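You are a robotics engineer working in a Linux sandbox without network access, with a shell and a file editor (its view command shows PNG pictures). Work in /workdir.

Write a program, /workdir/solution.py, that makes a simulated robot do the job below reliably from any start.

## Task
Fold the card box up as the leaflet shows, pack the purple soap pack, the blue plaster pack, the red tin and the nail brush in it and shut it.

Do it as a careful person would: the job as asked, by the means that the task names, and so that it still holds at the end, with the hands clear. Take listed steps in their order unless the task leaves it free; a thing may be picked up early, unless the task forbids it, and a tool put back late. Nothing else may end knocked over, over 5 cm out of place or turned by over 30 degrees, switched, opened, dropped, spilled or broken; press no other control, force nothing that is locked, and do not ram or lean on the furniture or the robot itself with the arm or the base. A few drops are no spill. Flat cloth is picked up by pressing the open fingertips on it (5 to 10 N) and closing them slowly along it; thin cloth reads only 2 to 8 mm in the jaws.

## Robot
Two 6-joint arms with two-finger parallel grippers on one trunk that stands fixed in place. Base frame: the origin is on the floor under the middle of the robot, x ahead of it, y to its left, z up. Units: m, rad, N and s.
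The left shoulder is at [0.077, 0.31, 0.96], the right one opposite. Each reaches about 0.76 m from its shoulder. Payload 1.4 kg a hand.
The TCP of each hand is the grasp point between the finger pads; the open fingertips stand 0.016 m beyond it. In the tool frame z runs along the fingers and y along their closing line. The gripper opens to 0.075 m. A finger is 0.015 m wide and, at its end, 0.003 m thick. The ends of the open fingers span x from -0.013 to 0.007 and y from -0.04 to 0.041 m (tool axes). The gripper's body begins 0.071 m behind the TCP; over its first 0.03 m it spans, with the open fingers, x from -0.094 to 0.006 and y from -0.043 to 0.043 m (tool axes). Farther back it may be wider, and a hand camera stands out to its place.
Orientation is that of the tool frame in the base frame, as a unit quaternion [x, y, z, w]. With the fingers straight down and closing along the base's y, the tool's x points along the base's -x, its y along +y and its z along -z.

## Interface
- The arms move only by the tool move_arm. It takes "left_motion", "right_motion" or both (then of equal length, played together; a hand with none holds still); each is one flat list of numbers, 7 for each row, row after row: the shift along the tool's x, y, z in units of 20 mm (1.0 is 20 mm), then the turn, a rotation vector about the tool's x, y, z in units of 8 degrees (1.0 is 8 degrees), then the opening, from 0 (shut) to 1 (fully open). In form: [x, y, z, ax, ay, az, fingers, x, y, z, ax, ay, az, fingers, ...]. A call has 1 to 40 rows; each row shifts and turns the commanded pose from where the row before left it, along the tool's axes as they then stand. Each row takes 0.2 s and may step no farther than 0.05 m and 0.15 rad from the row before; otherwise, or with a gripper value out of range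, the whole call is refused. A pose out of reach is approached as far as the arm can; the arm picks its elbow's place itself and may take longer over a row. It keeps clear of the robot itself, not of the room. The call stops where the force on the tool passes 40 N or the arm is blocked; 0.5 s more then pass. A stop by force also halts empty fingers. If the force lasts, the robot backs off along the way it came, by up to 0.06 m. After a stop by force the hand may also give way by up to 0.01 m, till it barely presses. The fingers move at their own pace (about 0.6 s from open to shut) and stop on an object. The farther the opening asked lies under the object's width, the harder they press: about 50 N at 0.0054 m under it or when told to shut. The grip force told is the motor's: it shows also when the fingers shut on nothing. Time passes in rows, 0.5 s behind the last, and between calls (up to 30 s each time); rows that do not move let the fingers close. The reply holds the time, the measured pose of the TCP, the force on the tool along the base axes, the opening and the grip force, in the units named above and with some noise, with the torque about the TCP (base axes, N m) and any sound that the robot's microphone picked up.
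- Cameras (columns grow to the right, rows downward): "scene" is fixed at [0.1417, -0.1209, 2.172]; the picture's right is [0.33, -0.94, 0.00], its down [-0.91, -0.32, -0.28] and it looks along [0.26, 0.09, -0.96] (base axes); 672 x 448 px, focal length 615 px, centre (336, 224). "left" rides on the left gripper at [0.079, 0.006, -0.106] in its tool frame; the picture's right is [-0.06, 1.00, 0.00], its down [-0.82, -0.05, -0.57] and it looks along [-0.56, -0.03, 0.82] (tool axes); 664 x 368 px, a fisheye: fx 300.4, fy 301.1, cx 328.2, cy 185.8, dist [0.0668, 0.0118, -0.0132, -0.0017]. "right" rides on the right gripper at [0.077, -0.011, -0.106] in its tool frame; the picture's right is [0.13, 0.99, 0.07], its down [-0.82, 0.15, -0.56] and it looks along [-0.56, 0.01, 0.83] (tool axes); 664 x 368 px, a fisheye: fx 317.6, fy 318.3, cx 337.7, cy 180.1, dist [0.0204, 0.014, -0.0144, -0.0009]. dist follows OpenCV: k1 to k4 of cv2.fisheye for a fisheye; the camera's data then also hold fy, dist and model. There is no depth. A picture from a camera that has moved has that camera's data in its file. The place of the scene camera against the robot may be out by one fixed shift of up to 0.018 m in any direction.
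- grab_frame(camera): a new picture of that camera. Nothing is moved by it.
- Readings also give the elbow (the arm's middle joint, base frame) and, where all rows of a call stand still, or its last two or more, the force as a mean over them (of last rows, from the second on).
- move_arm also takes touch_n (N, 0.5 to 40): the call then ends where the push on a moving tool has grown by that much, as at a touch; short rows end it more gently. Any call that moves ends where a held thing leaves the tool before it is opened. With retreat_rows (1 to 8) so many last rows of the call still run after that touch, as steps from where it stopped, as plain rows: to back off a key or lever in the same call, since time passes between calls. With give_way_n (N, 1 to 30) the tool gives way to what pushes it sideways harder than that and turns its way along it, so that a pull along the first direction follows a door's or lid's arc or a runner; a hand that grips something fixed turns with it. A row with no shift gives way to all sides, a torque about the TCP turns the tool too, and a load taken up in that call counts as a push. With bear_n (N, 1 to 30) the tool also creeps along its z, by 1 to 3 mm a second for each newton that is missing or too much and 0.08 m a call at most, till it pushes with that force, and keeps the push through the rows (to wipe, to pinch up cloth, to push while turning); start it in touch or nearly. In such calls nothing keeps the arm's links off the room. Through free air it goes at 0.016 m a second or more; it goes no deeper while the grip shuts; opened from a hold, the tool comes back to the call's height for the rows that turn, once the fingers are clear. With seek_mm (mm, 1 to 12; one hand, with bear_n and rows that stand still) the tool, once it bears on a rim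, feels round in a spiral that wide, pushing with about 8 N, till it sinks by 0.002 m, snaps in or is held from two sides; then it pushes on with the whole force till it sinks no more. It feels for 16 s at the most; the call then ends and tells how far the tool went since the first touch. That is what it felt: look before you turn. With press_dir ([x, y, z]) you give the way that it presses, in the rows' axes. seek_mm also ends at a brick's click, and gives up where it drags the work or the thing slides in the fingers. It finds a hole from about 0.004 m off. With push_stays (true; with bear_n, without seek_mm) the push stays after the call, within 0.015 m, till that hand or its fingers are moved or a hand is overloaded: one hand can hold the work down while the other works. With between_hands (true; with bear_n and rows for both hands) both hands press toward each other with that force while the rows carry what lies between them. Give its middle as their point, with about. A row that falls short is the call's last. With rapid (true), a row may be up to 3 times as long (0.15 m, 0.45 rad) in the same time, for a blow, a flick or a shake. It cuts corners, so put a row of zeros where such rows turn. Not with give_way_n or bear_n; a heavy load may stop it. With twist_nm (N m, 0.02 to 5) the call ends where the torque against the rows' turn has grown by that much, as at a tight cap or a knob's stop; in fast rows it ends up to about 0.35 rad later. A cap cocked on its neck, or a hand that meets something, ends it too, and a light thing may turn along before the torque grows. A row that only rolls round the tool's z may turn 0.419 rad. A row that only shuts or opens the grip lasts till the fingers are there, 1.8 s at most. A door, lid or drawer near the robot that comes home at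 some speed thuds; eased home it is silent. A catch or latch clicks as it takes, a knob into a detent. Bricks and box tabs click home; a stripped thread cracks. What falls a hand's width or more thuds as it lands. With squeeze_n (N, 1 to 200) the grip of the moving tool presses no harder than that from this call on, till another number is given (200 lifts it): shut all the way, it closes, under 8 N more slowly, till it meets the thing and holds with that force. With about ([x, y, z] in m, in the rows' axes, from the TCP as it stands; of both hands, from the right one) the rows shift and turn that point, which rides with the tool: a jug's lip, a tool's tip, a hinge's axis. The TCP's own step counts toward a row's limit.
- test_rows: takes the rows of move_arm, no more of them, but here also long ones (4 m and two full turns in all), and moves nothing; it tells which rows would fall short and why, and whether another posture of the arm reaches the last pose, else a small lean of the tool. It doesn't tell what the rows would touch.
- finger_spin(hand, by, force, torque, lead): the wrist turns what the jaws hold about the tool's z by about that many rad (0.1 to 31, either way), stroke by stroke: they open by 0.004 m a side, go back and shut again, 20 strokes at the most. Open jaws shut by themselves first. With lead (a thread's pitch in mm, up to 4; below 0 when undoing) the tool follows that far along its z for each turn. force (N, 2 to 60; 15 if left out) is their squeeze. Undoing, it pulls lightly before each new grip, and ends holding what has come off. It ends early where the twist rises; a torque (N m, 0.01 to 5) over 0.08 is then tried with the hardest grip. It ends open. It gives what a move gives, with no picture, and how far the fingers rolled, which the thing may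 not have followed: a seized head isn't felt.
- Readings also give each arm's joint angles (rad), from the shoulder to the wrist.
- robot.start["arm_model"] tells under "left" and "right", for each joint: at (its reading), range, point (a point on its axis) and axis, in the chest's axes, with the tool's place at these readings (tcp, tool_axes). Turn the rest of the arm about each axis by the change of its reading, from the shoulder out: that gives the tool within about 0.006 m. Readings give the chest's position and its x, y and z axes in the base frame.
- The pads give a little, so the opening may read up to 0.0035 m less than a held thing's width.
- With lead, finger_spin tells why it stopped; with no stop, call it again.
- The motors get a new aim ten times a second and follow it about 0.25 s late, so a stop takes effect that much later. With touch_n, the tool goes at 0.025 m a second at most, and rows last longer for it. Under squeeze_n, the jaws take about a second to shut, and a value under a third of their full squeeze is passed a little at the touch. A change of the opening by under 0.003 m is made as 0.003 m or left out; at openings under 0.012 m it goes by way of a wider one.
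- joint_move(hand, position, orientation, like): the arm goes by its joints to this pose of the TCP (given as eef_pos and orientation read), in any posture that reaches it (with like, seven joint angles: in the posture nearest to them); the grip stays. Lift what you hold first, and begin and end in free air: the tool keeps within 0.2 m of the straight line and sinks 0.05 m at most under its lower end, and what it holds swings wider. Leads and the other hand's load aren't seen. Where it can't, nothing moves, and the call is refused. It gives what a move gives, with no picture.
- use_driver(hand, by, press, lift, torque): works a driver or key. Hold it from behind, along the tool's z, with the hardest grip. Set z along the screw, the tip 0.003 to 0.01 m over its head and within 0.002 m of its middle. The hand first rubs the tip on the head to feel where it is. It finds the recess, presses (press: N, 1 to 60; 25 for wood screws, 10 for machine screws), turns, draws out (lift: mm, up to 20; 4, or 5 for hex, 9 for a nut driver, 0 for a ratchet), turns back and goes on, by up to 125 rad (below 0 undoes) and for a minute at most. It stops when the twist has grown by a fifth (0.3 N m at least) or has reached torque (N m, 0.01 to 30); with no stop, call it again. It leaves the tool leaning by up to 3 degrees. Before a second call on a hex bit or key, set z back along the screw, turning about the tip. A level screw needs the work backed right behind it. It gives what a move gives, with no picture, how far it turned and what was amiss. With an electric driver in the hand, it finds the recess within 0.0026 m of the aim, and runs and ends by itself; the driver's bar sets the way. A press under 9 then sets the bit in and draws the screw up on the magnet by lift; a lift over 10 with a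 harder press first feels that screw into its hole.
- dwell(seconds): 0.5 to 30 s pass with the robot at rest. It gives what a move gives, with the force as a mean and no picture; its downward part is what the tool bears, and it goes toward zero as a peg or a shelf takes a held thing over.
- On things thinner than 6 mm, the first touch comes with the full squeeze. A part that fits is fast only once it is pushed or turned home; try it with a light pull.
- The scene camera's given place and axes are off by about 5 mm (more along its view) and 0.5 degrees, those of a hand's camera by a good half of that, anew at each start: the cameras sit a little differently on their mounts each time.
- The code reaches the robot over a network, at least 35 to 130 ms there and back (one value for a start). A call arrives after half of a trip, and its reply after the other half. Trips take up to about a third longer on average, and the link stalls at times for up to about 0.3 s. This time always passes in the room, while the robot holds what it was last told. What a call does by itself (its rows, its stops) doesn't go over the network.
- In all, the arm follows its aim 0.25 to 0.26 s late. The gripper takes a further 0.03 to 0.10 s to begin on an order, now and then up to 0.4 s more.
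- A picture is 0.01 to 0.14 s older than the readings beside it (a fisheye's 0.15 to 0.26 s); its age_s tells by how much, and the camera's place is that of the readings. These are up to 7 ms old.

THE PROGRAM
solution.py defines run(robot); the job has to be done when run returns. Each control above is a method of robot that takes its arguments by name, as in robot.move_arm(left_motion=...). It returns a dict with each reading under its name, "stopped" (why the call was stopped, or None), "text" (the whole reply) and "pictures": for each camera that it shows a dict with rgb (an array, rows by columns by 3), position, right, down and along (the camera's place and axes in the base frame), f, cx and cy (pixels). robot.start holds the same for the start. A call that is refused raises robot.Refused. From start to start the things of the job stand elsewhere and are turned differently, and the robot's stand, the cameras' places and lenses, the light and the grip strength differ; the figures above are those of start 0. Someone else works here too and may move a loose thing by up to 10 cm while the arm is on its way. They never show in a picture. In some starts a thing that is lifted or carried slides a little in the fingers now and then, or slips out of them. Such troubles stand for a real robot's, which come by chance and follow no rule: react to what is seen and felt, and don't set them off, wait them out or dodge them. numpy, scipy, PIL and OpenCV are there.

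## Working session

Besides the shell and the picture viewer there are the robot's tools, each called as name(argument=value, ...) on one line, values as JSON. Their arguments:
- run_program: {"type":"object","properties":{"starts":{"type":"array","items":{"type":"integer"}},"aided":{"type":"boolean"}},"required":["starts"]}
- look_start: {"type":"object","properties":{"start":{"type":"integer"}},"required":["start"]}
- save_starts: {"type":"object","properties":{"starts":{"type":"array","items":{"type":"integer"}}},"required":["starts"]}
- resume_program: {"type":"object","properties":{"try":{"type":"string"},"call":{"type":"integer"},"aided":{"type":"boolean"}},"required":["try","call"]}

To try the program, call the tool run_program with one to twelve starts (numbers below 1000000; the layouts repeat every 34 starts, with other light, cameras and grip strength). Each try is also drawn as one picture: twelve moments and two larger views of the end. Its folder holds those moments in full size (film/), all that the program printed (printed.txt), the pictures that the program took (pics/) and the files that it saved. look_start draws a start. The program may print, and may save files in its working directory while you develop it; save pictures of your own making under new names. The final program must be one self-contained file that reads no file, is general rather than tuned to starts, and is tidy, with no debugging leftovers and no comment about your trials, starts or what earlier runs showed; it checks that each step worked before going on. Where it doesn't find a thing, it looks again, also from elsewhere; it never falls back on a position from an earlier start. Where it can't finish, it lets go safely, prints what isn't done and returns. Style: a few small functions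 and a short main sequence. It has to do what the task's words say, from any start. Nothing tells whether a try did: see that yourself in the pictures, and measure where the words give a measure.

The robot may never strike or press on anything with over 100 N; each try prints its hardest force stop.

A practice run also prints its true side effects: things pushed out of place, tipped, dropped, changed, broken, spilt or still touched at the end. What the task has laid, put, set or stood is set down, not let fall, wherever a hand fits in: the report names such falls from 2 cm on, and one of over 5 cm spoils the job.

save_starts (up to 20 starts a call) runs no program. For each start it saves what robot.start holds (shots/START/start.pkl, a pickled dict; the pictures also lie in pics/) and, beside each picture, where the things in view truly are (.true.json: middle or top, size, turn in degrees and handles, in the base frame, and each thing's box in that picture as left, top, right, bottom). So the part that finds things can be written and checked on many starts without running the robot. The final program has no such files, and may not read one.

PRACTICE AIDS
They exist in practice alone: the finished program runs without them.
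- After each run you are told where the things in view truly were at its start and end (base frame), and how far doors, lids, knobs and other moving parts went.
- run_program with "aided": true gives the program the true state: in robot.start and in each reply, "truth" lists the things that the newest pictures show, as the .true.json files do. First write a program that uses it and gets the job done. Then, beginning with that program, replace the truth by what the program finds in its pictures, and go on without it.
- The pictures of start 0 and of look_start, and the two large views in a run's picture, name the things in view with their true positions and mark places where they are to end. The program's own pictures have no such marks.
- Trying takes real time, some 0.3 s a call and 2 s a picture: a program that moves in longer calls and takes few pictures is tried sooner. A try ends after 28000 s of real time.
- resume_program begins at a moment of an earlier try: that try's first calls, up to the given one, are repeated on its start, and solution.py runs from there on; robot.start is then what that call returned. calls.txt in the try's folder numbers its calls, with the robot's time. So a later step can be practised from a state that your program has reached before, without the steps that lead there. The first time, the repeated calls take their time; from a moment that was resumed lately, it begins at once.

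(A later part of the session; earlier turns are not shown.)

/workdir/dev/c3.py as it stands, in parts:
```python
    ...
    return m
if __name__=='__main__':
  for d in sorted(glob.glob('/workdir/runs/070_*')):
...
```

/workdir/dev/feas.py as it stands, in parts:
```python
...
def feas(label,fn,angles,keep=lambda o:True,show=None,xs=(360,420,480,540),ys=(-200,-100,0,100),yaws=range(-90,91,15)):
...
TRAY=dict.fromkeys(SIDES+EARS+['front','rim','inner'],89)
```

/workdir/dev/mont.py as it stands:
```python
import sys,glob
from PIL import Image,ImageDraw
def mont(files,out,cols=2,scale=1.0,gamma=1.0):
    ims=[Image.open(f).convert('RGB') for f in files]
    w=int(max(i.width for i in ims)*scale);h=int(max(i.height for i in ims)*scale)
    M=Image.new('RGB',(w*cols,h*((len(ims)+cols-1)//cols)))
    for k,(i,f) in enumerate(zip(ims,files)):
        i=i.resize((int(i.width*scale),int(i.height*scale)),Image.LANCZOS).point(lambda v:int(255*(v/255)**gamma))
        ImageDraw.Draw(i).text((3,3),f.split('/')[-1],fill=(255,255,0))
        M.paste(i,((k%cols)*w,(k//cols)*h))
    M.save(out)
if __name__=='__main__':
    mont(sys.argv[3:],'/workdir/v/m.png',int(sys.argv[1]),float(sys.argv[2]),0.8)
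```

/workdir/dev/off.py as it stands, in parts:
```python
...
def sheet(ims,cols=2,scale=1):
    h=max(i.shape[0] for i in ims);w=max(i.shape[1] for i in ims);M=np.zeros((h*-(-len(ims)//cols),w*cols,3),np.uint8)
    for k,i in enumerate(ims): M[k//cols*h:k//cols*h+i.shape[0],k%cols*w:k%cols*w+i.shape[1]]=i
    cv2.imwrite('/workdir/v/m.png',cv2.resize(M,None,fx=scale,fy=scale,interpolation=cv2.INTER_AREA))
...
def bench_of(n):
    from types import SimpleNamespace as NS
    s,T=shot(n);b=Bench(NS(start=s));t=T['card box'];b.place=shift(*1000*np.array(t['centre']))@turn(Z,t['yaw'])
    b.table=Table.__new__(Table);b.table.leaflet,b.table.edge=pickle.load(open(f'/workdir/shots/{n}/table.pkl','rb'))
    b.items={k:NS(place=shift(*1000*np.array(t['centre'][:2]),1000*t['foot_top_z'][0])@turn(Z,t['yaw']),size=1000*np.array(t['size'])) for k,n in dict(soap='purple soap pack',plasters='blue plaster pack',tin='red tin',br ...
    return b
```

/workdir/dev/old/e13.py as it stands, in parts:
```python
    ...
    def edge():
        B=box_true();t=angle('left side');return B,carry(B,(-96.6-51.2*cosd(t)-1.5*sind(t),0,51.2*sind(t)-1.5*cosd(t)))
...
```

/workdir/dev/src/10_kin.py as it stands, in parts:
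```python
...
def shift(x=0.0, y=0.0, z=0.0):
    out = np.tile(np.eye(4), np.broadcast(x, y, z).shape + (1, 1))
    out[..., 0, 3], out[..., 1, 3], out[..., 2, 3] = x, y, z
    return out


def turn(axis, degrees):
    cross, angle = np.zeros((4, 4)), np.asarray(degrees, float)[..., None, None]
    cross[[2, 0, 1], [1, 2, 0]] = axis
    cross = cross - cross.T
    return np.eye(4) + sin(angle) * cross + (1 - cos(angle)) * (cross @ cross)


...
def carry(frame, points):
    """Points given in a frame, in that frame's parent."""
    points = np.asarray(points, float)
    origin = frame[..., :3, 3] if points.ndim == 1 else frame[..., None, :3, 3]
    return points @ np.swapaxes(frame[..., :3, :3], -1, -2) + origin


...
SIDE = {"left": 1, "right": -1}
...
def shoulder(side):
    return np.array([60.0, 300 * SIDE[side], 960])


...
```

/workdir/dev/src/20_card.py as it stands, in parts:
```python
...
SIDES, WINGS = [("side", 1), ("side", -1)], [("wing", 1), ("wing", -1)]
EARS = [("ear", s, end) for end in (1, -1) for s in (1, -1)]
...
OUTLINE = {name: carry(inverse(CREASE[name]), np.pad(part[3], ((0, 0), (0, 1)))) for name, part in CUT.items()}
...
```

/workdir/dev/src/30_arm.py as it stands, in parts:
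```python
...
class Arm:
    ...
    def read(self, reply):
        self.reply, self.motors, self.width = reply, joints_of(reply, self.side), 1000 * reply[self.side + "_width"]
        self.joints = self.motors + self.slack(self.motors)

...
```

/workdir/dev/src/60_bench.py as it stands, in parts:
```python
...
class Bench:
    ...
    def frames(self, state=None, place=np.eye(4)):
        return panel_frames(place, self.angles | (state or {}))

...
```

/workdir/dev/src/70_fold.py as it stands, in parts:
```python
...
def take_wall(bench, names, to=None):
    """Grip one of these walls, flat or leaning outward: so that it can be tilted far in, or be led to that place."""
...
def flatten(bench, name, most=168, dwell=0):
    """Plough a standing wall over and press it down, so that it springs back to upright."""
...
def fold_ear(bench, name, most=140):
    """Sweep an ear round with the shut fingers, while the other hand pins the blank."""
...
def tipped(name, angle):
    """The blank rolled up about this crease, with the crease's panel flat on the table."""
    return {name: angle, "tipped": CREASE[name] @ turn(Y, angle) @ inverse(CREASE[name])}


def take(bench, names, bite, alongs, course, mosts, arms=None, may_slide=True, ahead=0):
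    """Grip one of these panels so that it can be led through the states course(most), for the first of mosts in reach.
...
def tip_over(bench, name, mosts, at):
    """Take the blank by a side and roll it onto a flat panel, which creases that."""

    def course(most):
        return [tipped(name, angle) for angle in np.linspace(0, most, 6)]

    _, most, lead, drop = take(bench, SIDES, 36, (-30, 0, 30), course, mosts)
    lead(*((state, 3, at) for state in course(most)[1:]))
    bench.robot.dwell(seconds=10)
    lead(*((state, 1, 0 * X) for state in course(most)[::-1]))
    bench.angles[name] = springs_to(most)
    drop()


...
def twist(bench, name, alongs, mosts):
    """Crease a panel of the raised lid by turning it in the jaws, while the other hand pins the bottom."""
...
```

```bash
cd /workdir/dev; cat feas.py t3.py; cat > top.py <<'E'
from off import *
def top(b,k=.3,extra=(),txt=''):
    im=np.full((int(800*k),int(1300*k),3),255,np.uint8)
    P=lambda p:np.int32(np.stack([(600-np.asarray(p)[...,1])*k,(850-np.asarray(p)[...,0])*k],-1))
    cv2.polylines(im,[P(carry(b.table.edge,[(0,-900,0),(0,900,0)]))],False,(0,160,0),1)
    cv2.polylines(im,[P(carry(b.table.leaflet,[(0,-210,0),(0,210,0),(130,210,0),(130,-210,0)]))],True,(0,0,0),1)
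    for s in SIDE: cv2.circle(im,tuple(P(shoulder(s)).tolist()),int(515*k),(200,200,200),1)
    for pl,c in [(b.place,(40,90,160))]+list(extra):
        for n,f in b.frames(place=pl).items(): cv2.polylines(im,[P(carry(f,OUTLINE[n]))],True,c,1)
    for it,c in zip(b.items,[(160,0,160),(255,0,0),(0,0,255),(0,200,200)]):
        if it.place is not None: cv2.fillPoly(im,[P(carry(it.place,np.array([(1,1,0),(1,-1,0),(-1,-1,0),(-1,1,0)])*np.r_[it.size[:2],0]/2))],c)
    cv2.putText(im,txt,(3,14),0,.5,(0,0,0));cv2.rectangle(im,(0,0),im.shape[1::-1],(0,0,0));return im
if __name__=='__main__': sheet([top(bench_of(n),txt=str(n)) for n in range(34)],5)
E
python3 - <<'E'
import re
s=open('/workdir/dev/off.py').read()
i=s.index("    b.items={k:NS")
s=s[:i]+'''    for it,nm in zip(b.items,('purple soap pack','blue plaster pack','red tin','nail brush')):
        t=T.get(nm)
        if t: it.place,it.size=shift(*1000*np.array(t['centre'][:2]),1000*t['foot_top_z'][0])@turn(Z,t['yaw']),1000*np.array(t['size'][:2])
    if n==1: b.table.edge[0,3]=320
    return b
'''
open('/workdir/dev/off.py','w').write(s)
E
OMP_NUM_THREADS=1 python3 top.py
```

```text
"""feasibility maps: feas(label, fn(bench), angles) records first choose() call"""
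import glob
exec(''.join(open(f).read() for f in sorted(glob.glob('/workdir/dev/src/[1-7]*.py'))))
import pickle
class R: start=pickle.load(open('/workdir/shots/16/start.pkl','rb'))
class Free:
    def distance(s,p): return 999+0*p[...,0]
class Got(Exception): pass
def _ch(b,options,way,states,cost,arms=None,may_slide=True,**checks):
    options=list(options);raise Got(options,np.array([way(*o) for o in options]),states,checks)
Bench.choose=_ch
def record(fn,angles):
    b=Bench(R);b.table=Free();b.place=shift(400,0,742);b.angles|=angles
    try: fn(b)
    except Got as g: return b,*g.args
def feas(label,fn,angles,keep=lambda o:True,show=None,xs=(360,420,480,540),ys=(-200,-100,0,100),yaws=range(-90,91,15)):
    b,options,ways,states,checks=record(fn,angles);m=[keep(o) for o in options];ways=ways[m];options=[o for o in options if keep(o)]
    print(label,'  cols y',ys,'yaw',yaws)
    for x in xs:
        line=f'{x} '
        for y in ys:
            for yaw in yaws:
                s=np.array([b.rate(a,ways,states,shift(x,y,742)@turn(Z,yaw),**checks) for a in b.arms])>=CLEAR
                line+=('.LRB'[s[0].any()+2*s[1].any()] if not show or not s.any() else str(max(show(o) for o,k in zip(options,s.any(0)) if k)))
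            line+=' | '
        print(line)
TRAY=dict.fromkeys(SIDES+EARS+['front','rim','inner'],89)
from off import *
for n in range(34):
    b=bench_of(n);o=f"{n} {b.place[:2,3]} {yaw(b.place):.0f} edge {b.table.edge[0,3]:.0f}/{yaw(b.table.edge):.0f}: "
    for name in sorted(SIDES,key=lambda k:(b.place@CREASE[k])[0,3])+sorted(WINGS,key=lambda k:(b.place@CREASE[k])[0,3]):
        best=0
        for tilt in (10,20,30,38,42,46,50,54):
            W=[]
            for along,flip in product((-15,0,15) if name in WINGS else (-55,-25,0,25,55),(1,-1)):
                pose=astride(name,along,0,flip)
                if carry(inverse(b.table.edge)@b.place@CREASE[name],(70,along,0))[0]>5: W.append([pose(65,-HALF,-50,-8),pose(6,60,50,0),pose(3,6,42,tilt)])
            if W and b.scores(np.array(W),[{}]*3,b.place,fingers=False).max()>4: best=tilt
        o+=f" {best:2d}"
    print(o)
```

View /workdir/v/m.png

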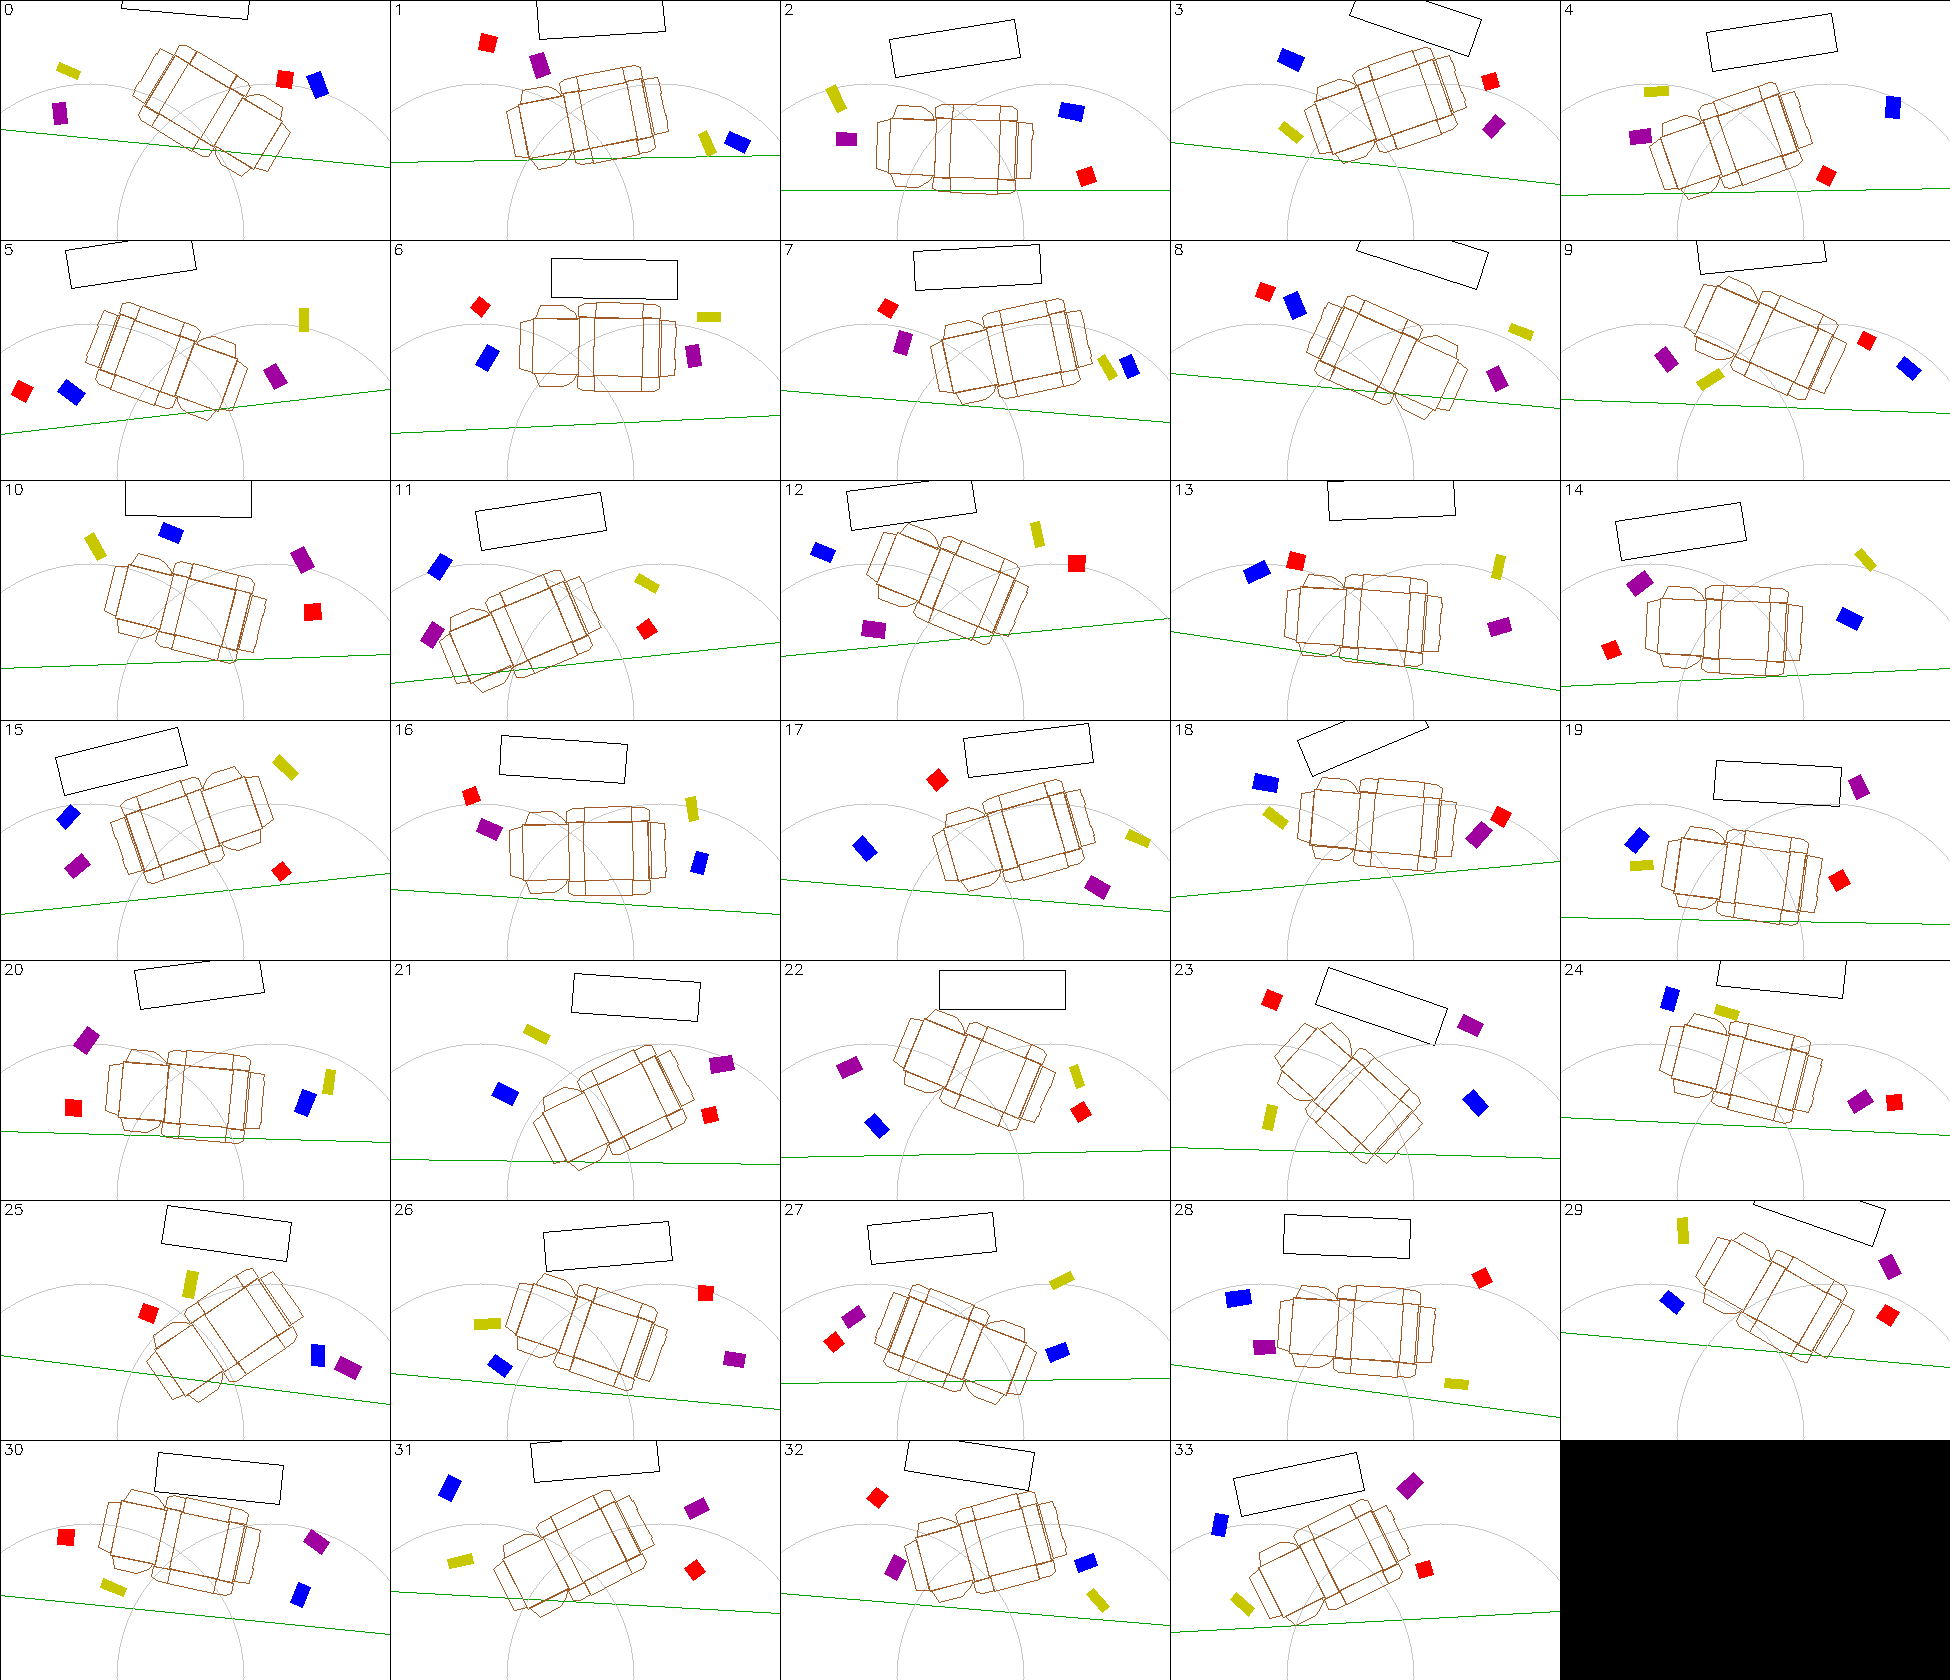

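```bash
cd /workdir/dev
cat > f1.py <<'E'
from feas import *
import sys
K=dict(xs=(340,380,420,460,500),ys=(-160,-80,0,80),yaws=range(-60,61,15))
S=dict.fromkeys(SIDES,83);E=S|dict.fromkeys(EARS,88)
if sys.argv[1]=='a':
  for s in (1,-1):
    feas(f'crack{s}',lambda b:take_wall(b,[('side',s)]),{},show=lambda o:o[4]//10,**K)
    feas(f'flatten{s}',lambda b:flatten(b,('side',s),150),dict.fromkeys(SIDES,65),**K)
  for e in EARS: feas(f'ear{e}',lambda b:fold_ear(b,e,152),S,**K)
E
OMP_NUM_THREADS=1 python3 f1.py a
```

```text
crack1   cols y (-160, -80, 0, 80) yaw range(-60, 61, 15)
340 555555555 | 555555555 | 5555.5555 | 555555555 | 
380 555555555 | 55555..43 | 555...555 | 34..55555 | 
420 5555....5 | 55....... | 55.....55 | .......55 | 
460 5........ | 5........ | 3.......3 | ........5 | 
500 ......... | ......... | ......... | ......... | 
flatten1   cols y (-160, -80, 0, 80) yaw range(-60, 61, 15)
340 RRBBBBBBB | BBBBBBBBB | BBBBBBBBB | BBBBBBBBB | 
380 RRRBBBBBB | BBBBBBBBB | BBBBBBBBB | BBBBBBBBB | 
420 RRRRBBBBB | RRRBBBBBB | BBBBBBBBB | BBBBBBLLL | 
460 RRRRRBBBB | RRRRBBBBB | BBBBBBBBB | BBBBBLLLL | 
500 RRRRRRRBB | RRRRRBBBB | RRRRBLLLL | BBBBLLLLL | 
crack-1   cols y (-160, -80, 0, 80) yaw range(-60, 61, 15)
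340 55.....44 | 55.....33 | 33.....33 | 33.....55 | 
380 554444334 | 554433333 | 354333453 | 333334455 | 
420 554333333 | 554333333 | 353333353 | 333333455 | 
460 543333333 | 543333.33 | .33...33. | 33.333345 | 
500 53333...3 | 53....... | ......... | .......35 | 
flatten-1   cols y (-160, -80, 0, 80) yaw range(-60, 61, 15)
340 BBBBBBBBB | BBBBBBBBB | BBBBBBBBB | BBBBBBBBB | 
380 BBBBBBBBB | BBBBBBBBB | BBBBBBBBB | BBBBBBBBB | 
420 BBBBBBBBB | BBBBBBBBB | BBBBBBBBB | BBBBBBBBB | 
460 BBBBBBBBB | BBBBBBBBB | BBBBBBBBB | BBBBBBBBB | 
500 BBBBBBBBB | BBBBBBBBB | BBBBBBBBB | BBBBBBBBB | 
ear('ear', 1, 1)   cols y (-160, -80, 0, 80) yaw range(-60, 61, 15)
340 RRBBBBBBB | BBBBBBBBB | BBBBBBBBB | BBBBBBLBB | 
380 RRBBBBBBB | RBBBBBBBB | BBBBBBBBB | BBBLLLLBB | 
420 RRRBBBBBB | RRBBBBBBB | BBBBBBBBB | BBLLLLLLB | 
460 RRRRBBBBB | RRRBBBBBB | RRLLLLLBB | LLLLLLLLL | 
500 RRRRRBBBB | RR..LLBBB | ...LLLLLB | ..LLLLLLL | 
ear('ear', -1, 1)   cols y (-160, -80, 0, 80) yaw range(-60, 61, 15)
340 BBBBBB... | BBBBBB... | BBBBBB... | BBBBBB... | 
380 BBBBBBBBR | BBBBBBBBB | BBBBBBBBB | BBBBBBBBB | 
420 BBBBBBRBB | BBBBBBBBB | BBBBBBBBB | LLBBBBBBB | 
460 BBBBBBBBB | BBBBBBBBB | BBBBBBBBB | LLBBBBBBB | 
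500 BBBBBBBBB | BBBBBBBBB | LBBBBBBBB | LLLBBBBBB | 
ear('ear', 1, -1)   cols y (-160, -80, 0, 80) yaw range(-60, 61, 15)
340 RRRRRRRBB | BBRBBBBBB | BBBBBBBBB | BBBBBBBBB | 
380 RRRRRRRRB | BBRRRRBBB | BBBBBBBBB | BBBBBBBBL | 
420 RRRRRRRRR | BRRRRRRBB | BBBBBBBBB | BBBBBBBLL | 
460 RRRRRRRRR | RRRRRRRRR | BBRRRRRLL | BBBBBBLLL | 
500 RRRRRRRRR | RRRRRRR.. | BRRRRR... | BBBRR..LL | 
ear('ear', -1, -1)   cols y (-160, -80, 0, 80) yaw range(-60, 61, 15)
340 ...RRRRRR | ...BBBBBB | ...BBBBBB | ...BBBBBB | 
380 BBBBRBRRR | BBBBBBBBB | BBBBBBBBB | BBBBBBBBB | 
420 BBBBBRRRR | BBBBBBBRR | BBBBBBBBB | BBBBBBBBB | 
460 BBBBRRRRR | BBBBBBBRR | BBBBBBBBB | BBBBBBBBB | 
500 BBBBRRRRR | BBBBBBRRR | BBBBBBBBR | BBBBBBBBB | 
```

```bash
cd /workdir/dev; cat > f2.py <<'E'
from feas import *
import feas as F
K=dict(xs=(340,380,420,460,500),ys=(-160,-80,0,80),yaws=range(-45,46,15))
S=dict.fromkeys(SIDES,83);E=S|dict.fromkeys(EARS,88)
def p3(b,most,give):
    far=('side',1)
    take(b,[far],30,(-45,0,45),lambda m:[tipped(('side',-1),a)|{far:78-give*a/m} for a in np.linspace(0,m,5)],[most])
for most,give in((80,20),(90,30),(105,30)): feas(f'p3 {most} {give}',lambda b:p3(b,most,give),{('side',1):78},**K)
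feas('tipfront',lambda b:tip_over(b,'front',[90],0),E,**K)
feas('curl',curl_rim,E|{'front':43},**K)
feas('roll',roll_front,E|{'front':45,'rim':60,'inner':30},**K)
feas('tipback',lambda b:tip_over(b,'back',[90],0),TRAY,**K)
for w in WINGS:
    feas(f'twist{w}',lambda b:twist(b,w,(0,25*w[1]),[120]),TRAY|{'back':40},**K)
    feas(f'flat{w}',lambda b:flatten(b,w,160),TRAY|{'back':20,w:52},**K)
feas(f'twistflap',lambda b:twist(b,'flap',(0,),[135]),TRAY|{'back':30}|dict.fromkeys(WINGS,55),**K)
L=TRAY|dict.fromkeys(WINGS,98)|{'flap':66}
feas('swing',swing_lid,L|{'back':14},**K)
feas('tuck',tuck_flap,L|{'back':90,'lid':58},**K)
E
OMP_NUM_THREADS=1 python3 f2.py | sed 's/  cols.*//'
```

```text
p3 80 20 
340 RRRBBBB | RRBBBLL | RRBBBLL | RRBBBLL | 
380 RRRBLLB | RRRBLLL | RRRBLLL | RRRBLLL | 
420 RRR.LLB | RRRBLLL | RRRBLLL | RRRBLLL | 
460 RRR.LLL | RRR.LLL | RRR.LLL | RRR.LLL | 
500 RR...LL | RRR.LLL | RRR.LLL | RRR.LLL | 
p3 90 30 
340 RRRBLLR | RRRBBLL | RRBBBLL | RRBBBLL | 
380 RRRRLLR | RRRBLLL | RRRBLLL | RRRBLLL | 
420 RRR.LLR | RRR.LLL | RRRBLLL | RRRRLLL | 
460 RRR..L. | RRR.LLL | RRR.LLL | RRR.LLL | 
500 RR...L. | RRR..LL | RRR..LL | RRR..LL | 
p3 105 30 
340 RRRLLL. | RRRBLL. | RRRBLL. | RRRBLL. | 
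380 RRR.LL. | RRRBLL. | RRRBLLL | RRRBLLL | 
420 RRR.LL. | RRR.LL. | RRR.LLL | RRRRLLL | 
460 RR...L. | RRR.LLL | RRR.LLL | RRR.LLL | 
500 RR...L. | RR...LL | RRR..LL | RRR..LL | 
tipfront 
340 ....... | ....... | ....... | ....... | 
380 ....... | ...R.R. | ...RR.. | ....R.R | 
420 ..R.RR. | ...R.R. | ...R.R. | ....R.. | 
460 ...R... | ..R.R.. | ...R... | ....... | 
500 .RR.R.. | ..RRR.. | L...... | L...... | 
curl 
340 ...RRR. | ....RRR | ....RRR | .....RR | 
380 ...RRR. | ...RRRR | ...RRRR | ....RRR | 
420 .RRRRR. | ...RRR. | ...RRRR | .L..RRR | 
460 ..RRRR. | L.RRRR. | L..RRR. | LL..RR. | 
500 ..RRR.. | L..RRR. | L..RRR. | LL..RR. | 
roll 
340 ...RRRR | ...RRRR | ...RRRR | ...RRRR | 
380 ..RRRR. | ..RRRRR | ..RRRRR | RRRRRRR | 
420 .RRRRR. | .RRRRR. | .RRRRRR | RBRRRRR | 
460 RRRRRR. | BRRRRR. | BRRRRR. | BBRRRR. | 
500 RRRRR.. | BRRRRR. | BRRRRR. | BBRRRR. | 
tipback 
340 ....... | ....... | ....... | .....L. | 
380 ....... | ....... | ....... | ....... | 
420 ....R.. | ....... | ....... | ....... | 
460 .....R. | ....... | ....... | ....L.. | 
500 ....... | ....... | ....... | ....... | 
twist('wing', 1) 
340 RR.LLLL | RR.LLLL | RR.LLLL | R...LLL | 
380 R..LLLL | R..LLLL | R..LLLL | ....LLL | 
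420 R...LLL | R...LLL | ....LLL | ....LLL | 
460 ....LLL | ....LLL | ....LLL | ....LLL | 
500 ....LLL | ....LLL | .....LL | .....LL | 
flat('wing', 1) 
340 RBBBBBB | BBBBBBB | LLBBBBL | LLLLLLL | 
380 RRBBBBB | .LBBBBB | LLLLBBL | LLLLLLL | 
420 .RBBBBB | ..LBBBB | .LLLLLB | LLLLLLL | 
460 ..RBBBB | ..LLLBB | ..LLLLL | .LLLLLL | 
500 ...LBBB | ...LLLB | ...LLLL | ..LLLLL | 
twist('wing', -1) 
340 RRB.... | RBL.... | BB..... | LLL.... | 
380 RRBL... | RRBL... | RRB.... | LLB.... | 
420 RRBBL.. | RRBBL.. | RRBBL.. | L.BL... | 
460 RRBBLLL | RRBBLLL | .RRBLLL | L..LLLL | 
500 RRRBLLB | RRRBLLL | .RRBLLL | ...LLLL | 
flat('wing', -1) 
340 BBBB... | BBBB... | LBLL... | LLLL... | 
380 BBBBB.. | BBBBB.. | LBBLL.. | LLLLL.. | 
420 BBBBBB. | BBBBBL. | LLBBBL. | LLLLLL. | 
460 BBBBBBB | LBBBBBB | LLBBBBB | LLLLLBB | 
500 RBBBBBB | LBBBBBB | LLLBBBB | LLLLLBB | 
twistflap 
340 LLL.... | LLL.... | LLL.... | LLLL... | 
380 LLLBRRR | LLLL..R | LLLL... | LLLLL.. | 
420 LLLBRRR | LLLL.RR | LLLL..R | LLLLL.. | 
460 LLLBRRR | LLLLB.R | LLLLL.. | LLLLL.. | 
500 LLLBRRR | LLLLBRR | LLLLLR. | LLLLL.. | 
swing 
340 LLLLL.. | .LLLL.. | .LLLL.. | ..LL... | 
380 .LLLLL. | .LLLLL. | .LLLLLL | ..LLLLL | 
420 .LLLLL. | .LLLLL. | ..LLLLL | ..LLLLL | 
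460 .LLLLBR | ..LLLLB | ..LLLLL | ..LLLLL | 
500 ..LLLBB | ..LLLLB | ..LLLLL | ..LLLLL | 
tuck 
340 RRRRRRR | RRRRRRR | RRRRRRR | R.BBBRR | 
380 RRRRRRR | RRRRRRR | BBBRRRR | LBBBBRR | 
420 RRRRRRR | BRRRRRR | BBBRRRR | LLBBRRR | 
460 RRRRRRR | BRRRRRR | BBBRRRR | LLLBRRR | 
500 RRRRRRR | BRRRRRR | LBRRRRR | LLL.RR. | 
```

```bash
cd /workdir/dev; sed -i 's/take(bench, SIDES, 36, (-30, 0, 30), course, mosts)/take(bench, SIDES, 36, (-55, -30, 0, 30, 55), course, mosts)/' src/70_fold.py; cat > f3.py <<'E'
from feas import *
K=dict(xs=(340,380,420,460,500),ys=(-160,-80,0,80),yaws=range(-45,46,15))
S=dict.fromkeys(SIDES,83);E=S|dict.fromkeys(EARS,88)
for m in (90,80,70):
  feas(f'tipfront{m}',lambda b:tip_over(b,'front',[m],0),E,**K)
  feas(f'tipback{m}',lambda b:tip_over(b,'back',[m],0),TRAY,**K)
for m in (36,30):
  feas(f'curl{m}',curl_rim,E|{'front':m},**K)
E
OMP_NUM_THREADS=1 python3 f3.py | sed 's/  cols.*//'
```

```text
tipfront90 
340 ....... | ....... | ....... | ....... | 
380 ....... | ...R.R. | ...RR.. | ....R.R | 
420 ..R.RR. | ...R.R. | ...R.R. | ....R.. | 
460 ...R... | ..R.R.. | ...R... | ....... | 
500 .RR.R.. | ..RRR.. | L...... | L...... | 
tipback90 
340 ....... | ....... | ....... | .....L. | 
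380 ....... | ....... | ....... | ....... | 
420 ....R.. | ....... | ....... | ....... | 
460 .....R. | ....... | ....... | ....L.. | 
500 ....... | ....... | ....... | ....... | 
tipfront80 
340 R..R... | RR..... | ....... | ....... | 
380 RR.RRRR | R..RRRR | ...RRRR | L..RR.R | 
420 R.RRRR. | ..RRRRR | L..RRRR | L.LRRRR | 
460 ..RRRR. | ..RRRR. | LLRRRR. | LL..RR. | 
500 .RRRR.. | ..RRRR. | L..RRR. | LL..RR. | 
tipback80 
340 ...R..R | ...L... | ..LL.L. | .LLLLL. | 
380 ......R | LLLL... | LLLLL.. | LLLLLLL | 
420 ....R.R | .LL..R. | LLLLL.. | .LLLL.. | 
460 ....RRR | .L...RR | .L.LL.. | .LL.L.. | 
500 ....RR. | .....RR | ..LL..R | .LL.LL. | 
tipfront70 
340 RRRRR.. | RRRR..R | BRR...R | B.L...R | 
380 RRRRRRR | BRRRRRR | BBRRRRR | L.BBRRR | 
420 RRRRRRR | BRRRRRR | BBRRRRR | LLBRRRR | 
460 RRRRRRR | BRRRRRR | LBRRRRR | LLBRRRR | 
500 RRRRRR. | BRRRRR. | LLRRRR. | LLLRRR. | 
tipback70 
340 L.RBRRR | LL.BRLB | LLLLLLL | .LLLLLL | 
380 LLBRRRR | LLLLB.R | LLLLLBB | LLLLLLL | 
420 .LLRRRR | LLLLBRR | LLLLLBB | LLLLLLL | 
460 .L.RRRR | LLLLRRR | LLLLLBR | LLLLLLB | 
500 ....RRR | .LLLRRR | .LLLLBR | .LLLLLL | 
curl36 
340 ...RR.. | ....RR. | ....RRR | .....RR | 
380 ...RRR. | ...RRR. | ...RRRR | ....RRR | 
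420 ..RRR.. | ...RRR. | ...RRR. | ....RRR | 
460 ..RRR.. | ..RRRR. | ...RRR. | LL..RR. | 
500 ..RRR.. | ...RR.. | L..RRR. | LL..RR. | 
curl30 
340 ...RR.. | ....RR. | ....RRR | .....RR | 
380 ...RR.. | ...RRR. | ...RRRR | ....RRR | 
420 ..RRR.. | ...RRR. | ...RRR. | ....RR. | 
460 ..RRR.. | ..RRRR. | ...RRR. | LL..RR. | 
500 ..RRR.. | ...RR.. | L..RRR. | LL..RR. | 
```

```bash
cd /workdir; ls runs | tail -4; python3 dev/mont.py 3 0.9 shots/{11,5,29,10}/pics/000_scene.png $(ls runs/071*58*/film/*.png | tail -2)
```

```text
070_start39
070_start44
071_start42
071_start58
```

View /workdir/v/m.png

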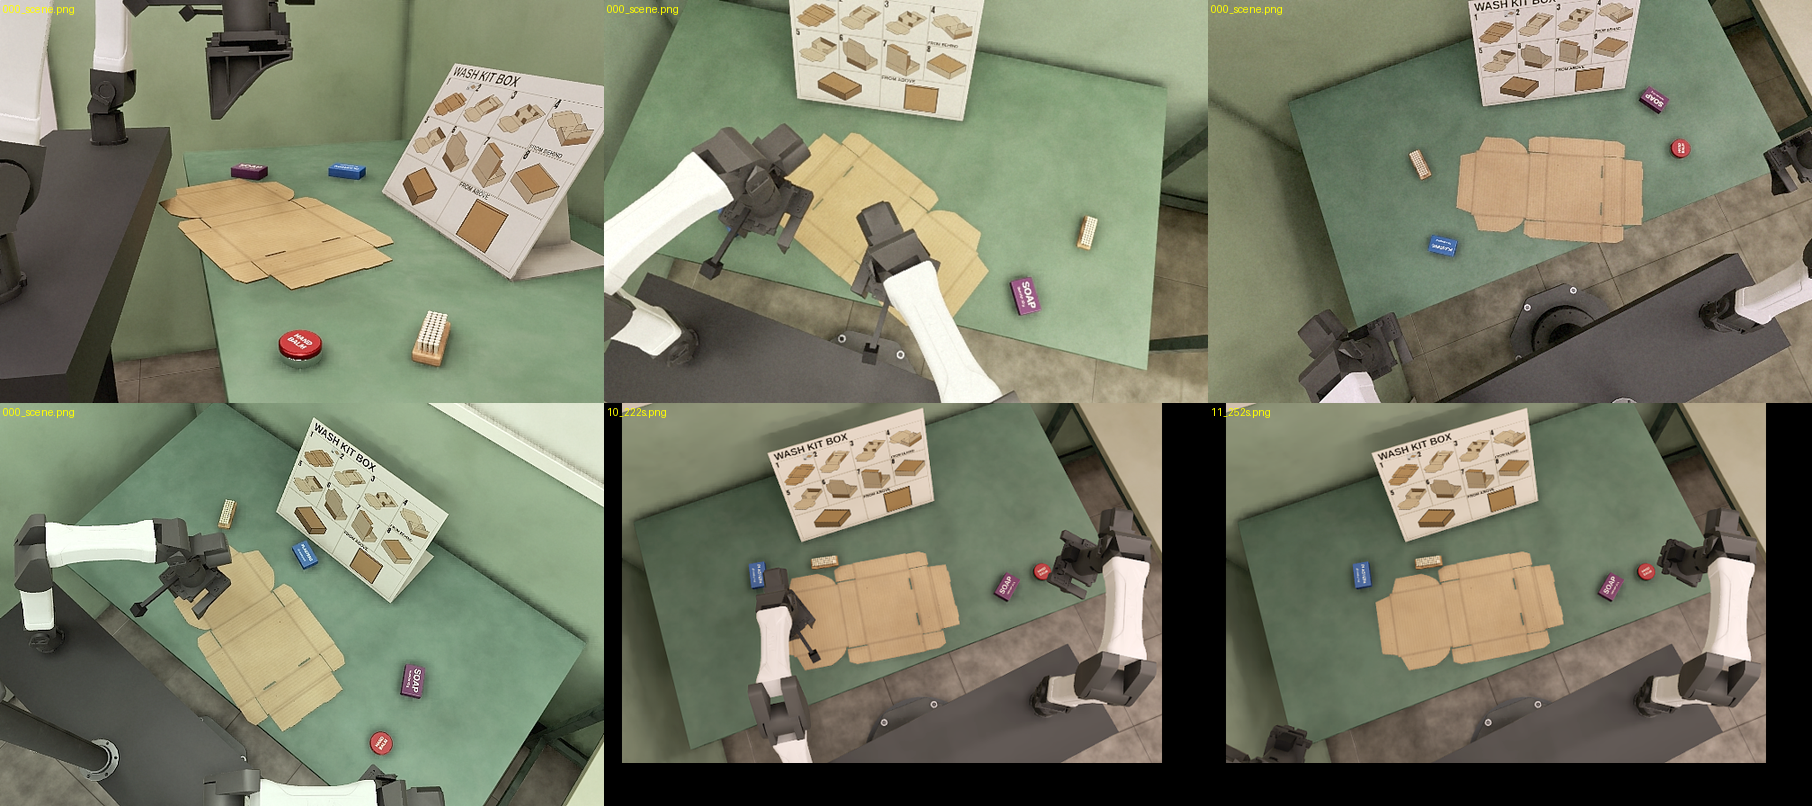

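```bash
cd /workdir; ls runs/051*; for r in 051 060 063 064; do echo == $r; tr -s ' ' < runs/${r}_*/printed.txt | cut -c1-150 | grep -v '^ *$' | head -34; done
```

```text
calls.txt
film
film.png
log.pkl
printed.txt
solution.py
== 051
CHOSE flatten right (-25, -80, 40, 0)
CHOSE hold left (7, 35, -25, 70)
flatten #97 box=452,-83/-12 rs=78 rbe=-1 rfe=-1 ls=81 lbe=-1 lfe=-1 |r 131,-28,30 e-4,-3,-6 F0,0,1 w0.0
flatten #98 rs=135 |r 78,-28,21 e13,-3,5 F-3,1,-2 w0.0
insist #99 rbe=-2 rfe=-2 |r 78,-28,20 e12,-3,5 F-4,1,-3 w0.0
insist #100 rs=136 rbe=-3 rfe=-3 |r 76,-29,19 e11,-4,4 F-5,1,-5 w0.0
insist #101 rs=137 rbe=-5 rfe=-5 |r 76,-29,19 e10,-4,4 F-6,1,-6 w0.0
insist #102 rs=138 rbe=-6 rfe=-6 |r 75,-30,18 e10,-5,3 F-6,1,-7 w0.0
insist #103 rbe=-7 rfe=-7 |r 74,-30,17 e9,-5,2 F-7,1,-8 w0.0
insist #104 rs=140 rbe=-11 rfe=-11 |r 74,-30,17 e8,-5,2 F-8,1,-10 w0.0
insist #105 rs=142 rbe=-14 rfe=-14 |r 73,-30,15 e7,-5,0 F-9,1,-11 w0.0
insist #106 rbe=-16 rfe=-16 |r 72,-31,15 e6,-6,0 F-9,1,-12 w0.0
flatten #108 box=451,-84/-13 rs=87 rbe=-12 rfe=-12 |r 132,-24,82 e-2,1,-4 F0,0,0 w0.0
== #111 box=451,-84/-13 rs=87 rbe=-12 rfe=-12 ls=81 lbe=-1 lfe=-1
CHOSE flatten left (-25, 0, 40, 0)
CHOSE hold right (5, 20, 25, -35)
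flatten #116 box=451,-83/-13 |l -138,24,33 e-5,-1,-4 F1,1,4 w0.0
flatten #117 ls=134 |l -92,29,13 e-26,4,-3 F4,0,-2 w0.0
insist #118 ls=133 |l -93,30,11 e-28,5,-5 F5,0,-3 w0.0
insist #119 |l -93,31,10 e-27,6,-5 F6,0,-5 w0.0
insist #120 ls=134 |l -94,31,9 e-28,6,-7 F6,0,-6 w0.0
insist #121 |l -95,32,7 e-30,7,-9 F7,0,-7 w0.0
insist #122 |l -95,32,7 e-29,7,-9 F8,0,-8 w0.0
insist #123 |l -96,33,6 e-30,8,-10 F9,0,-9 w0.0
insist #124 ls=135 |l -96,33,5 e-30,8,-10 F9,0,-11 w0.0
insist #125 |l -96,34,4 e-31,9,-11 F10,0,-11 w0.0
flatten #127 box=452,-83/-13 ls=81 |l -131,27,85 e-1,2,-1 F0,0,0 w0.0
== #130 box=452,-83/-13 rs=87 rbe=-12 rfe=-12 ls=81 lbe=-1 lfe=-1
CHOSE fold_ear left (0, 0.6, 135, 15)
CHOSE hold right (7, 5, 25, 0)
fold_ear #136 |l -128,-113,20 e-4,4,-6 F0,0,0 w0.0
fold_ear #137 ls=71 lfe=162 |l -80,-45,26 e-9,4,-6 F0,0,-1 w0.0
fold_ear #138 lfe=84 |l -65,-100,81 e1,0,-2 F0,0,0 w0.0
== #142 box=452,-83/-13 rs=87 rbe=-12 rfe=-12 ls=71 lbe=-1 lfe=84
== 060
CHOSE curl right (-25, 30, -1, 125)
curl #214 box=450,-81/-10 fw=43 wt=1 iw=1 rs=80 rbe=78 rfe=76 ls=81 lbe=85 lfe=82 |r -27,-122,35 e-2,-1,-2 F1,2,-2 w36.0
curl #216 box=454,-76/-10 fw=14 wt=82 iw=5 |r -22,-126,16 e3,5,3 F-2,-1,1 w2.2
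curl #217 box=454,-75/-8 fw=36 wt=91 iw=8 ls=83 lfe=104 |r -18,-115,34 e7,14,22 F2,-3,-7 w2.5
curl #219 box=453,-78/-10 fw=30 wt=62 iw=2 ls=81 lfe=84 |r -23,-122,31 e2,3,2 F-2,0,4 w2.2
release #220 wt=55 |r -61,-120,88 e-1,-2,-2 F-1,0,3 w29.5
== #221 box=453,-78/-10 fw=30 wt=55 iw=2 rs=80 rbe=78 rfe=76 ls=81 lbe=85 lfe=84
CHOSE roll_front right (0, 0, -1)
CHOSE hold left (0, 20, 0, 35)
roll_front #226 |r -2,-184,40 e-2,-3,-3 F0,1,0 w49.6
roll_front #227 |r -1,-148,39 e-1,-2,-4 F0,1,0 w55.5
roll_front #228 fw=57 wt=60 rs=79 rfe=80 |r -1,-109,49 e-1,-3,-5 F0,2,-1 w55.5
roll_front #229 fw=70 wt=71 iw=3 rfe=84 lfe=85 |r -1,-90,48 e-1,-2,-3 F0,2,-2 w55.5
roll_front #230 fw=84 wt=76 iw=5 rs=81 rfe=106 ls=82 lfe=103 |r -1,-75,41 e-1,2,6 F0,2,-7 w55.8
roll_front #231 fw=82 wt=84 iw=8 rs=85 ls=85 lfe=105 |r -1,-71,41 e-1,0,13 F0,3,-12 w39.7
 >> stopped in row 4 (right hand): the held thing left the tool; the commanded pose is now the measured one
roll_front #234 fw=85 wt=93 iw=10 rs=90 rfe=89 ls=92 lfe=104 |r 0,-70,38 e0,1,15 F-1,2,-14 w33.2
roll_front #235 wt=90 iw=16 lfe=103 |r 0,-71,40 e0,3,20 F-1,3,-17 w31.0
roll_front #236 wt=85 iw=25 lfe=102 |r 0,-71,42 e0,5,23 F-1,2,-19 w30.1
insist #237 wt=83 iw=29 lfe=101 |r 0,-71,41 e0,5,23 F-1,1,-17 w29.8
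insist #238 wt=81 iw=32 lfe=100 |r 0,-72,41 e0,4,23 F0,0,-17 w28.8
roll_front #239 fw=89 wt=96 iw=64 rfe=90 ls=90 lfe=90 |r 0,-75,33 e0,3,15 F0,2,-11 w14.9
insist #240 |r 0,-75,33 e0,3,15 F0,1,-11 w14.3
insist #241 |r 1,-76,33 e1,2,15 F0,1,-12 w14.3
roll_front #243 |r 0,-76,32 e0,3,14 F0,3,-18 w14.3
roll_front #245 wt=95 iw=65 |r 0,-76,32 e0,3,14 F0,3,-18 w14.3
release #247 box=453,-79/-10 fw=70 wt=65 iw=40 rs=88 rfe=88 ls=85 lfe=87 |r 0,-80,57 e0,-1,-1 F0,0,3 w29.5
== #250 box=453,-79/-10 fw=50 wt=56 iw=36 rs=87 rbe=78 rfe=85 ls=81 lbe=85 lfe=84
END #250 box=453,-79/-10 fw=50 wt=56 iw=36 rs=87 rbe=78 rfe=85 ls=81 lbe=85 lfe=84
== 063
CHOSE take right (('side', 1), -30, 0, -1, 75)
take #327 box=431,-90/-21 fw=90 wt=84 iw=95 rs=89 rbe=78 rfe=90 ls=89 lbe=85 lfe=90 |r 95,-30,14 e-2,0,-1 F0,0,0 w35.7
lead #330 box=372,-60/-32t74 bw=10 rs=91 rbe=80 |r -55,-30,194 e3,0,7 F-5,-5,-2 w2.5
lead #333 box=435,-88/-21t1 bw=0 rs=92 rbe=79 |r 99,-28,13 e3,2,-2 F0,-1,-2 w2.2
release #334 box=434,-88/-21 |r 99,-26,81 e1,4,6 F0,-1,-4 w29.5
== #335 box=434,-88/-21 fw=90 wt=84 iw=95 rs=92 rbe=79 rfe=90 ls=89 lbe=85 lfe=90
CHOSE take left (('side', -1), -30, 0, -1, 0)
take #338 llw=23 |l -99,31,19 e-2,1,-1 F0,0,0 w36.0
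lead #340 box=376,-83/-5 |l -157,-16,19 e1,3,-1 F-1,0,2 w2.2
release #341 |l -98,31,73 e0,2,-2 F0,0,1 w30.1
CHOSE take_wall left (('wing', 1), -0.2, 0, -1, 54)
meet_edge #345 |l 128,240,12 e-1,-2,-3 F0,1,3 w40.0
meet_edge #346 |l 125,240,-1 e-4,-2,-2 F0,0,-2 w40.0
meet_edge #347 |l 113,239,3 e3,-3,2 F-1,1,-1 w40.3
insist #348 |l 112,239,3 e3,-3,1 F-2,1,0 w40.3
insist #349 |l 112,239,3 e2,-3,1 F-3,1,0 w40.3
insist #350 box=373,-84/-3 |l 101,240,3 e-8,-2,2 F-3,0,0 w40.3
crack #351 |l 116,241,-1 e0,-1,-1 F0,0,-12 w40.0
crack #353 box=372,-82/-3 rlw=6 rbe=78 |l 87,244,1 e-18,2,-20 F3,0,-13 w0.0
 File "solution.py", line 879, in run
 File "solution.py", line 890, in main
 File "solution.py", line 589, in fold_wall
 File "solution.py", line 569, in take_wall
 File "solution.py", line 530, in crack
 File "solution.py", line 523, in check
<run_path>.Trouble: the fingers lost the card's edge
END #353 box=372,-82/-3 fw=90 wt=84 iw=95 rs=92 rlw=6 rbe=78 rfe=90 ls=89 llw=23 lbe=85 lfe=90
== 064
CHOSE take left (('side', -1), 0, -10, -1)
take #328 box=431,-90/-21 fw=90 wt=84 iw=95 rs=89 rbe=78 rfe=89 ls=89 lbe=85 lfe=89 |l -98,0,14 e-2,0,-2 F0,0,-1 w36.0
lead #330 box=456,-23/-20t71 wt=78 iw=102 bw=71 l=3 rs=88 rbe=88 ls=90 lbe=88 |l -99,79,82 e-2,-3,-1 F-2,2,-1 w2.2
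lead #332 box=429,-91/-21t7 bw=30 l=4 rbe=82 lbe=85 |l -98,-8,22 e-1,-8,6 F1,0,1 w2.2
release #333 box=432,-90/-21 iw=101 bw=22 l=2 rbe=80 |l -99,-9,72 e-1,1,-3 F0,0,1 w30.4
== #335 box=432,-90/-21 fw=90 wt=78 iw=101 bw=22 l=2 rs=88 rbe=80 rfe=89 ls=90 lbe=85 lfe=89
CHOSE take right (('side', -1), -30, 0, 1)
take #338 |r -97,29,20 e-1,-1,-1 F0,0,0 w35.7
lead #340 box=436,-119/20 |r -78,-66,20 e-4,0,-1 F0,-1,-3 w2.2
release #341 |r -99,29,75 e-2,0,-1 F0,0,1 w30.1
CHOSE take left (('wing', 1), 0, -50, 1)
take #345 |l 111,216,49 e0,0,-2 F0,0,0 w62.3
CHOSE hold right (0, 5, 0, 0)
lead #350 box=435,-118/20 bw=20 rlw=68 rbe=79 |l 99,211,71 e-1,6,-5 F0,0,3 w1.9
release #351 rlw=56 |l 109,226,113 e-3,0,-3 F1,0,2 w30.1
== #354 box=435,-118/20 fw=90 wt=78 iw=101 bw=20 l=3 rs=88 rlw=56 rbe=79 rfe=89 ls=90 lbe=85 lfe=89
CHOSE take right (('side', -1), -30, 0, 1)
take #357 |r -98,29,21 e-1,-1,-1 F0,0,1 w36.3
lead #359 box=469,-115/13 ls=91 |r -60,31,20 e-6,2,-1 F0,-1,-3 w2.2
release #360 |r -99,31,73 e-3,1,-3 F0,0,2 w30.1
CHOSE take left (('wing', -1), -25, 30, -1)
take #365 |l -114,244,55 e-3,3,-1 F2,-1,-2 w62.3
CHOSE hold right (0, 5, 0, 0)
lead #370 box=469,-114/12 l=-2 llw=58 |l -101,236,78 e3,5,-2 F-1,-1,1 w2.2
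release #371 bw=19 llw=48 |l -125,239,120 e0,0,-1 F-1,0,1 w30.4
== #375 box=469,-114/12 fw=90 wt=78 iw=101 bw=19 l=2 rs=88 rlw=56 rbe=79 rfe=89 ls=91 llw=48 lbe=85 lfe=89
CHOSE take left ('flap', 0, -50, 1)
take #377 bw=18 |l -3,294,67 e-3,1,-3 F1,0,0 w62.3
CHOSE hold right (0, 5, 0, 0)
lead #382 box=469,-115/12 bw=17 l=4 lf=77 |l -1,273,92 e-1,3,1 F0,0,0 w1.9
release #383 lf=66 |l -37,266,120 e-1,0,-1 F0,0,1 w30.1
== #386 box=469,-115/12 fw=90 wt=78 iw=101 bw=17 l=4 lf=66 rs=88 rlw=56 rbe=79 rfe=89 ls=91 llw=48 lbe=85 lfe=89
CHOSE lower_lid left (('wing', 1), -10, 16, -30, 1)
CHOSE lower_lid right (('wing', -1), 20, 22, -30, -1)
```

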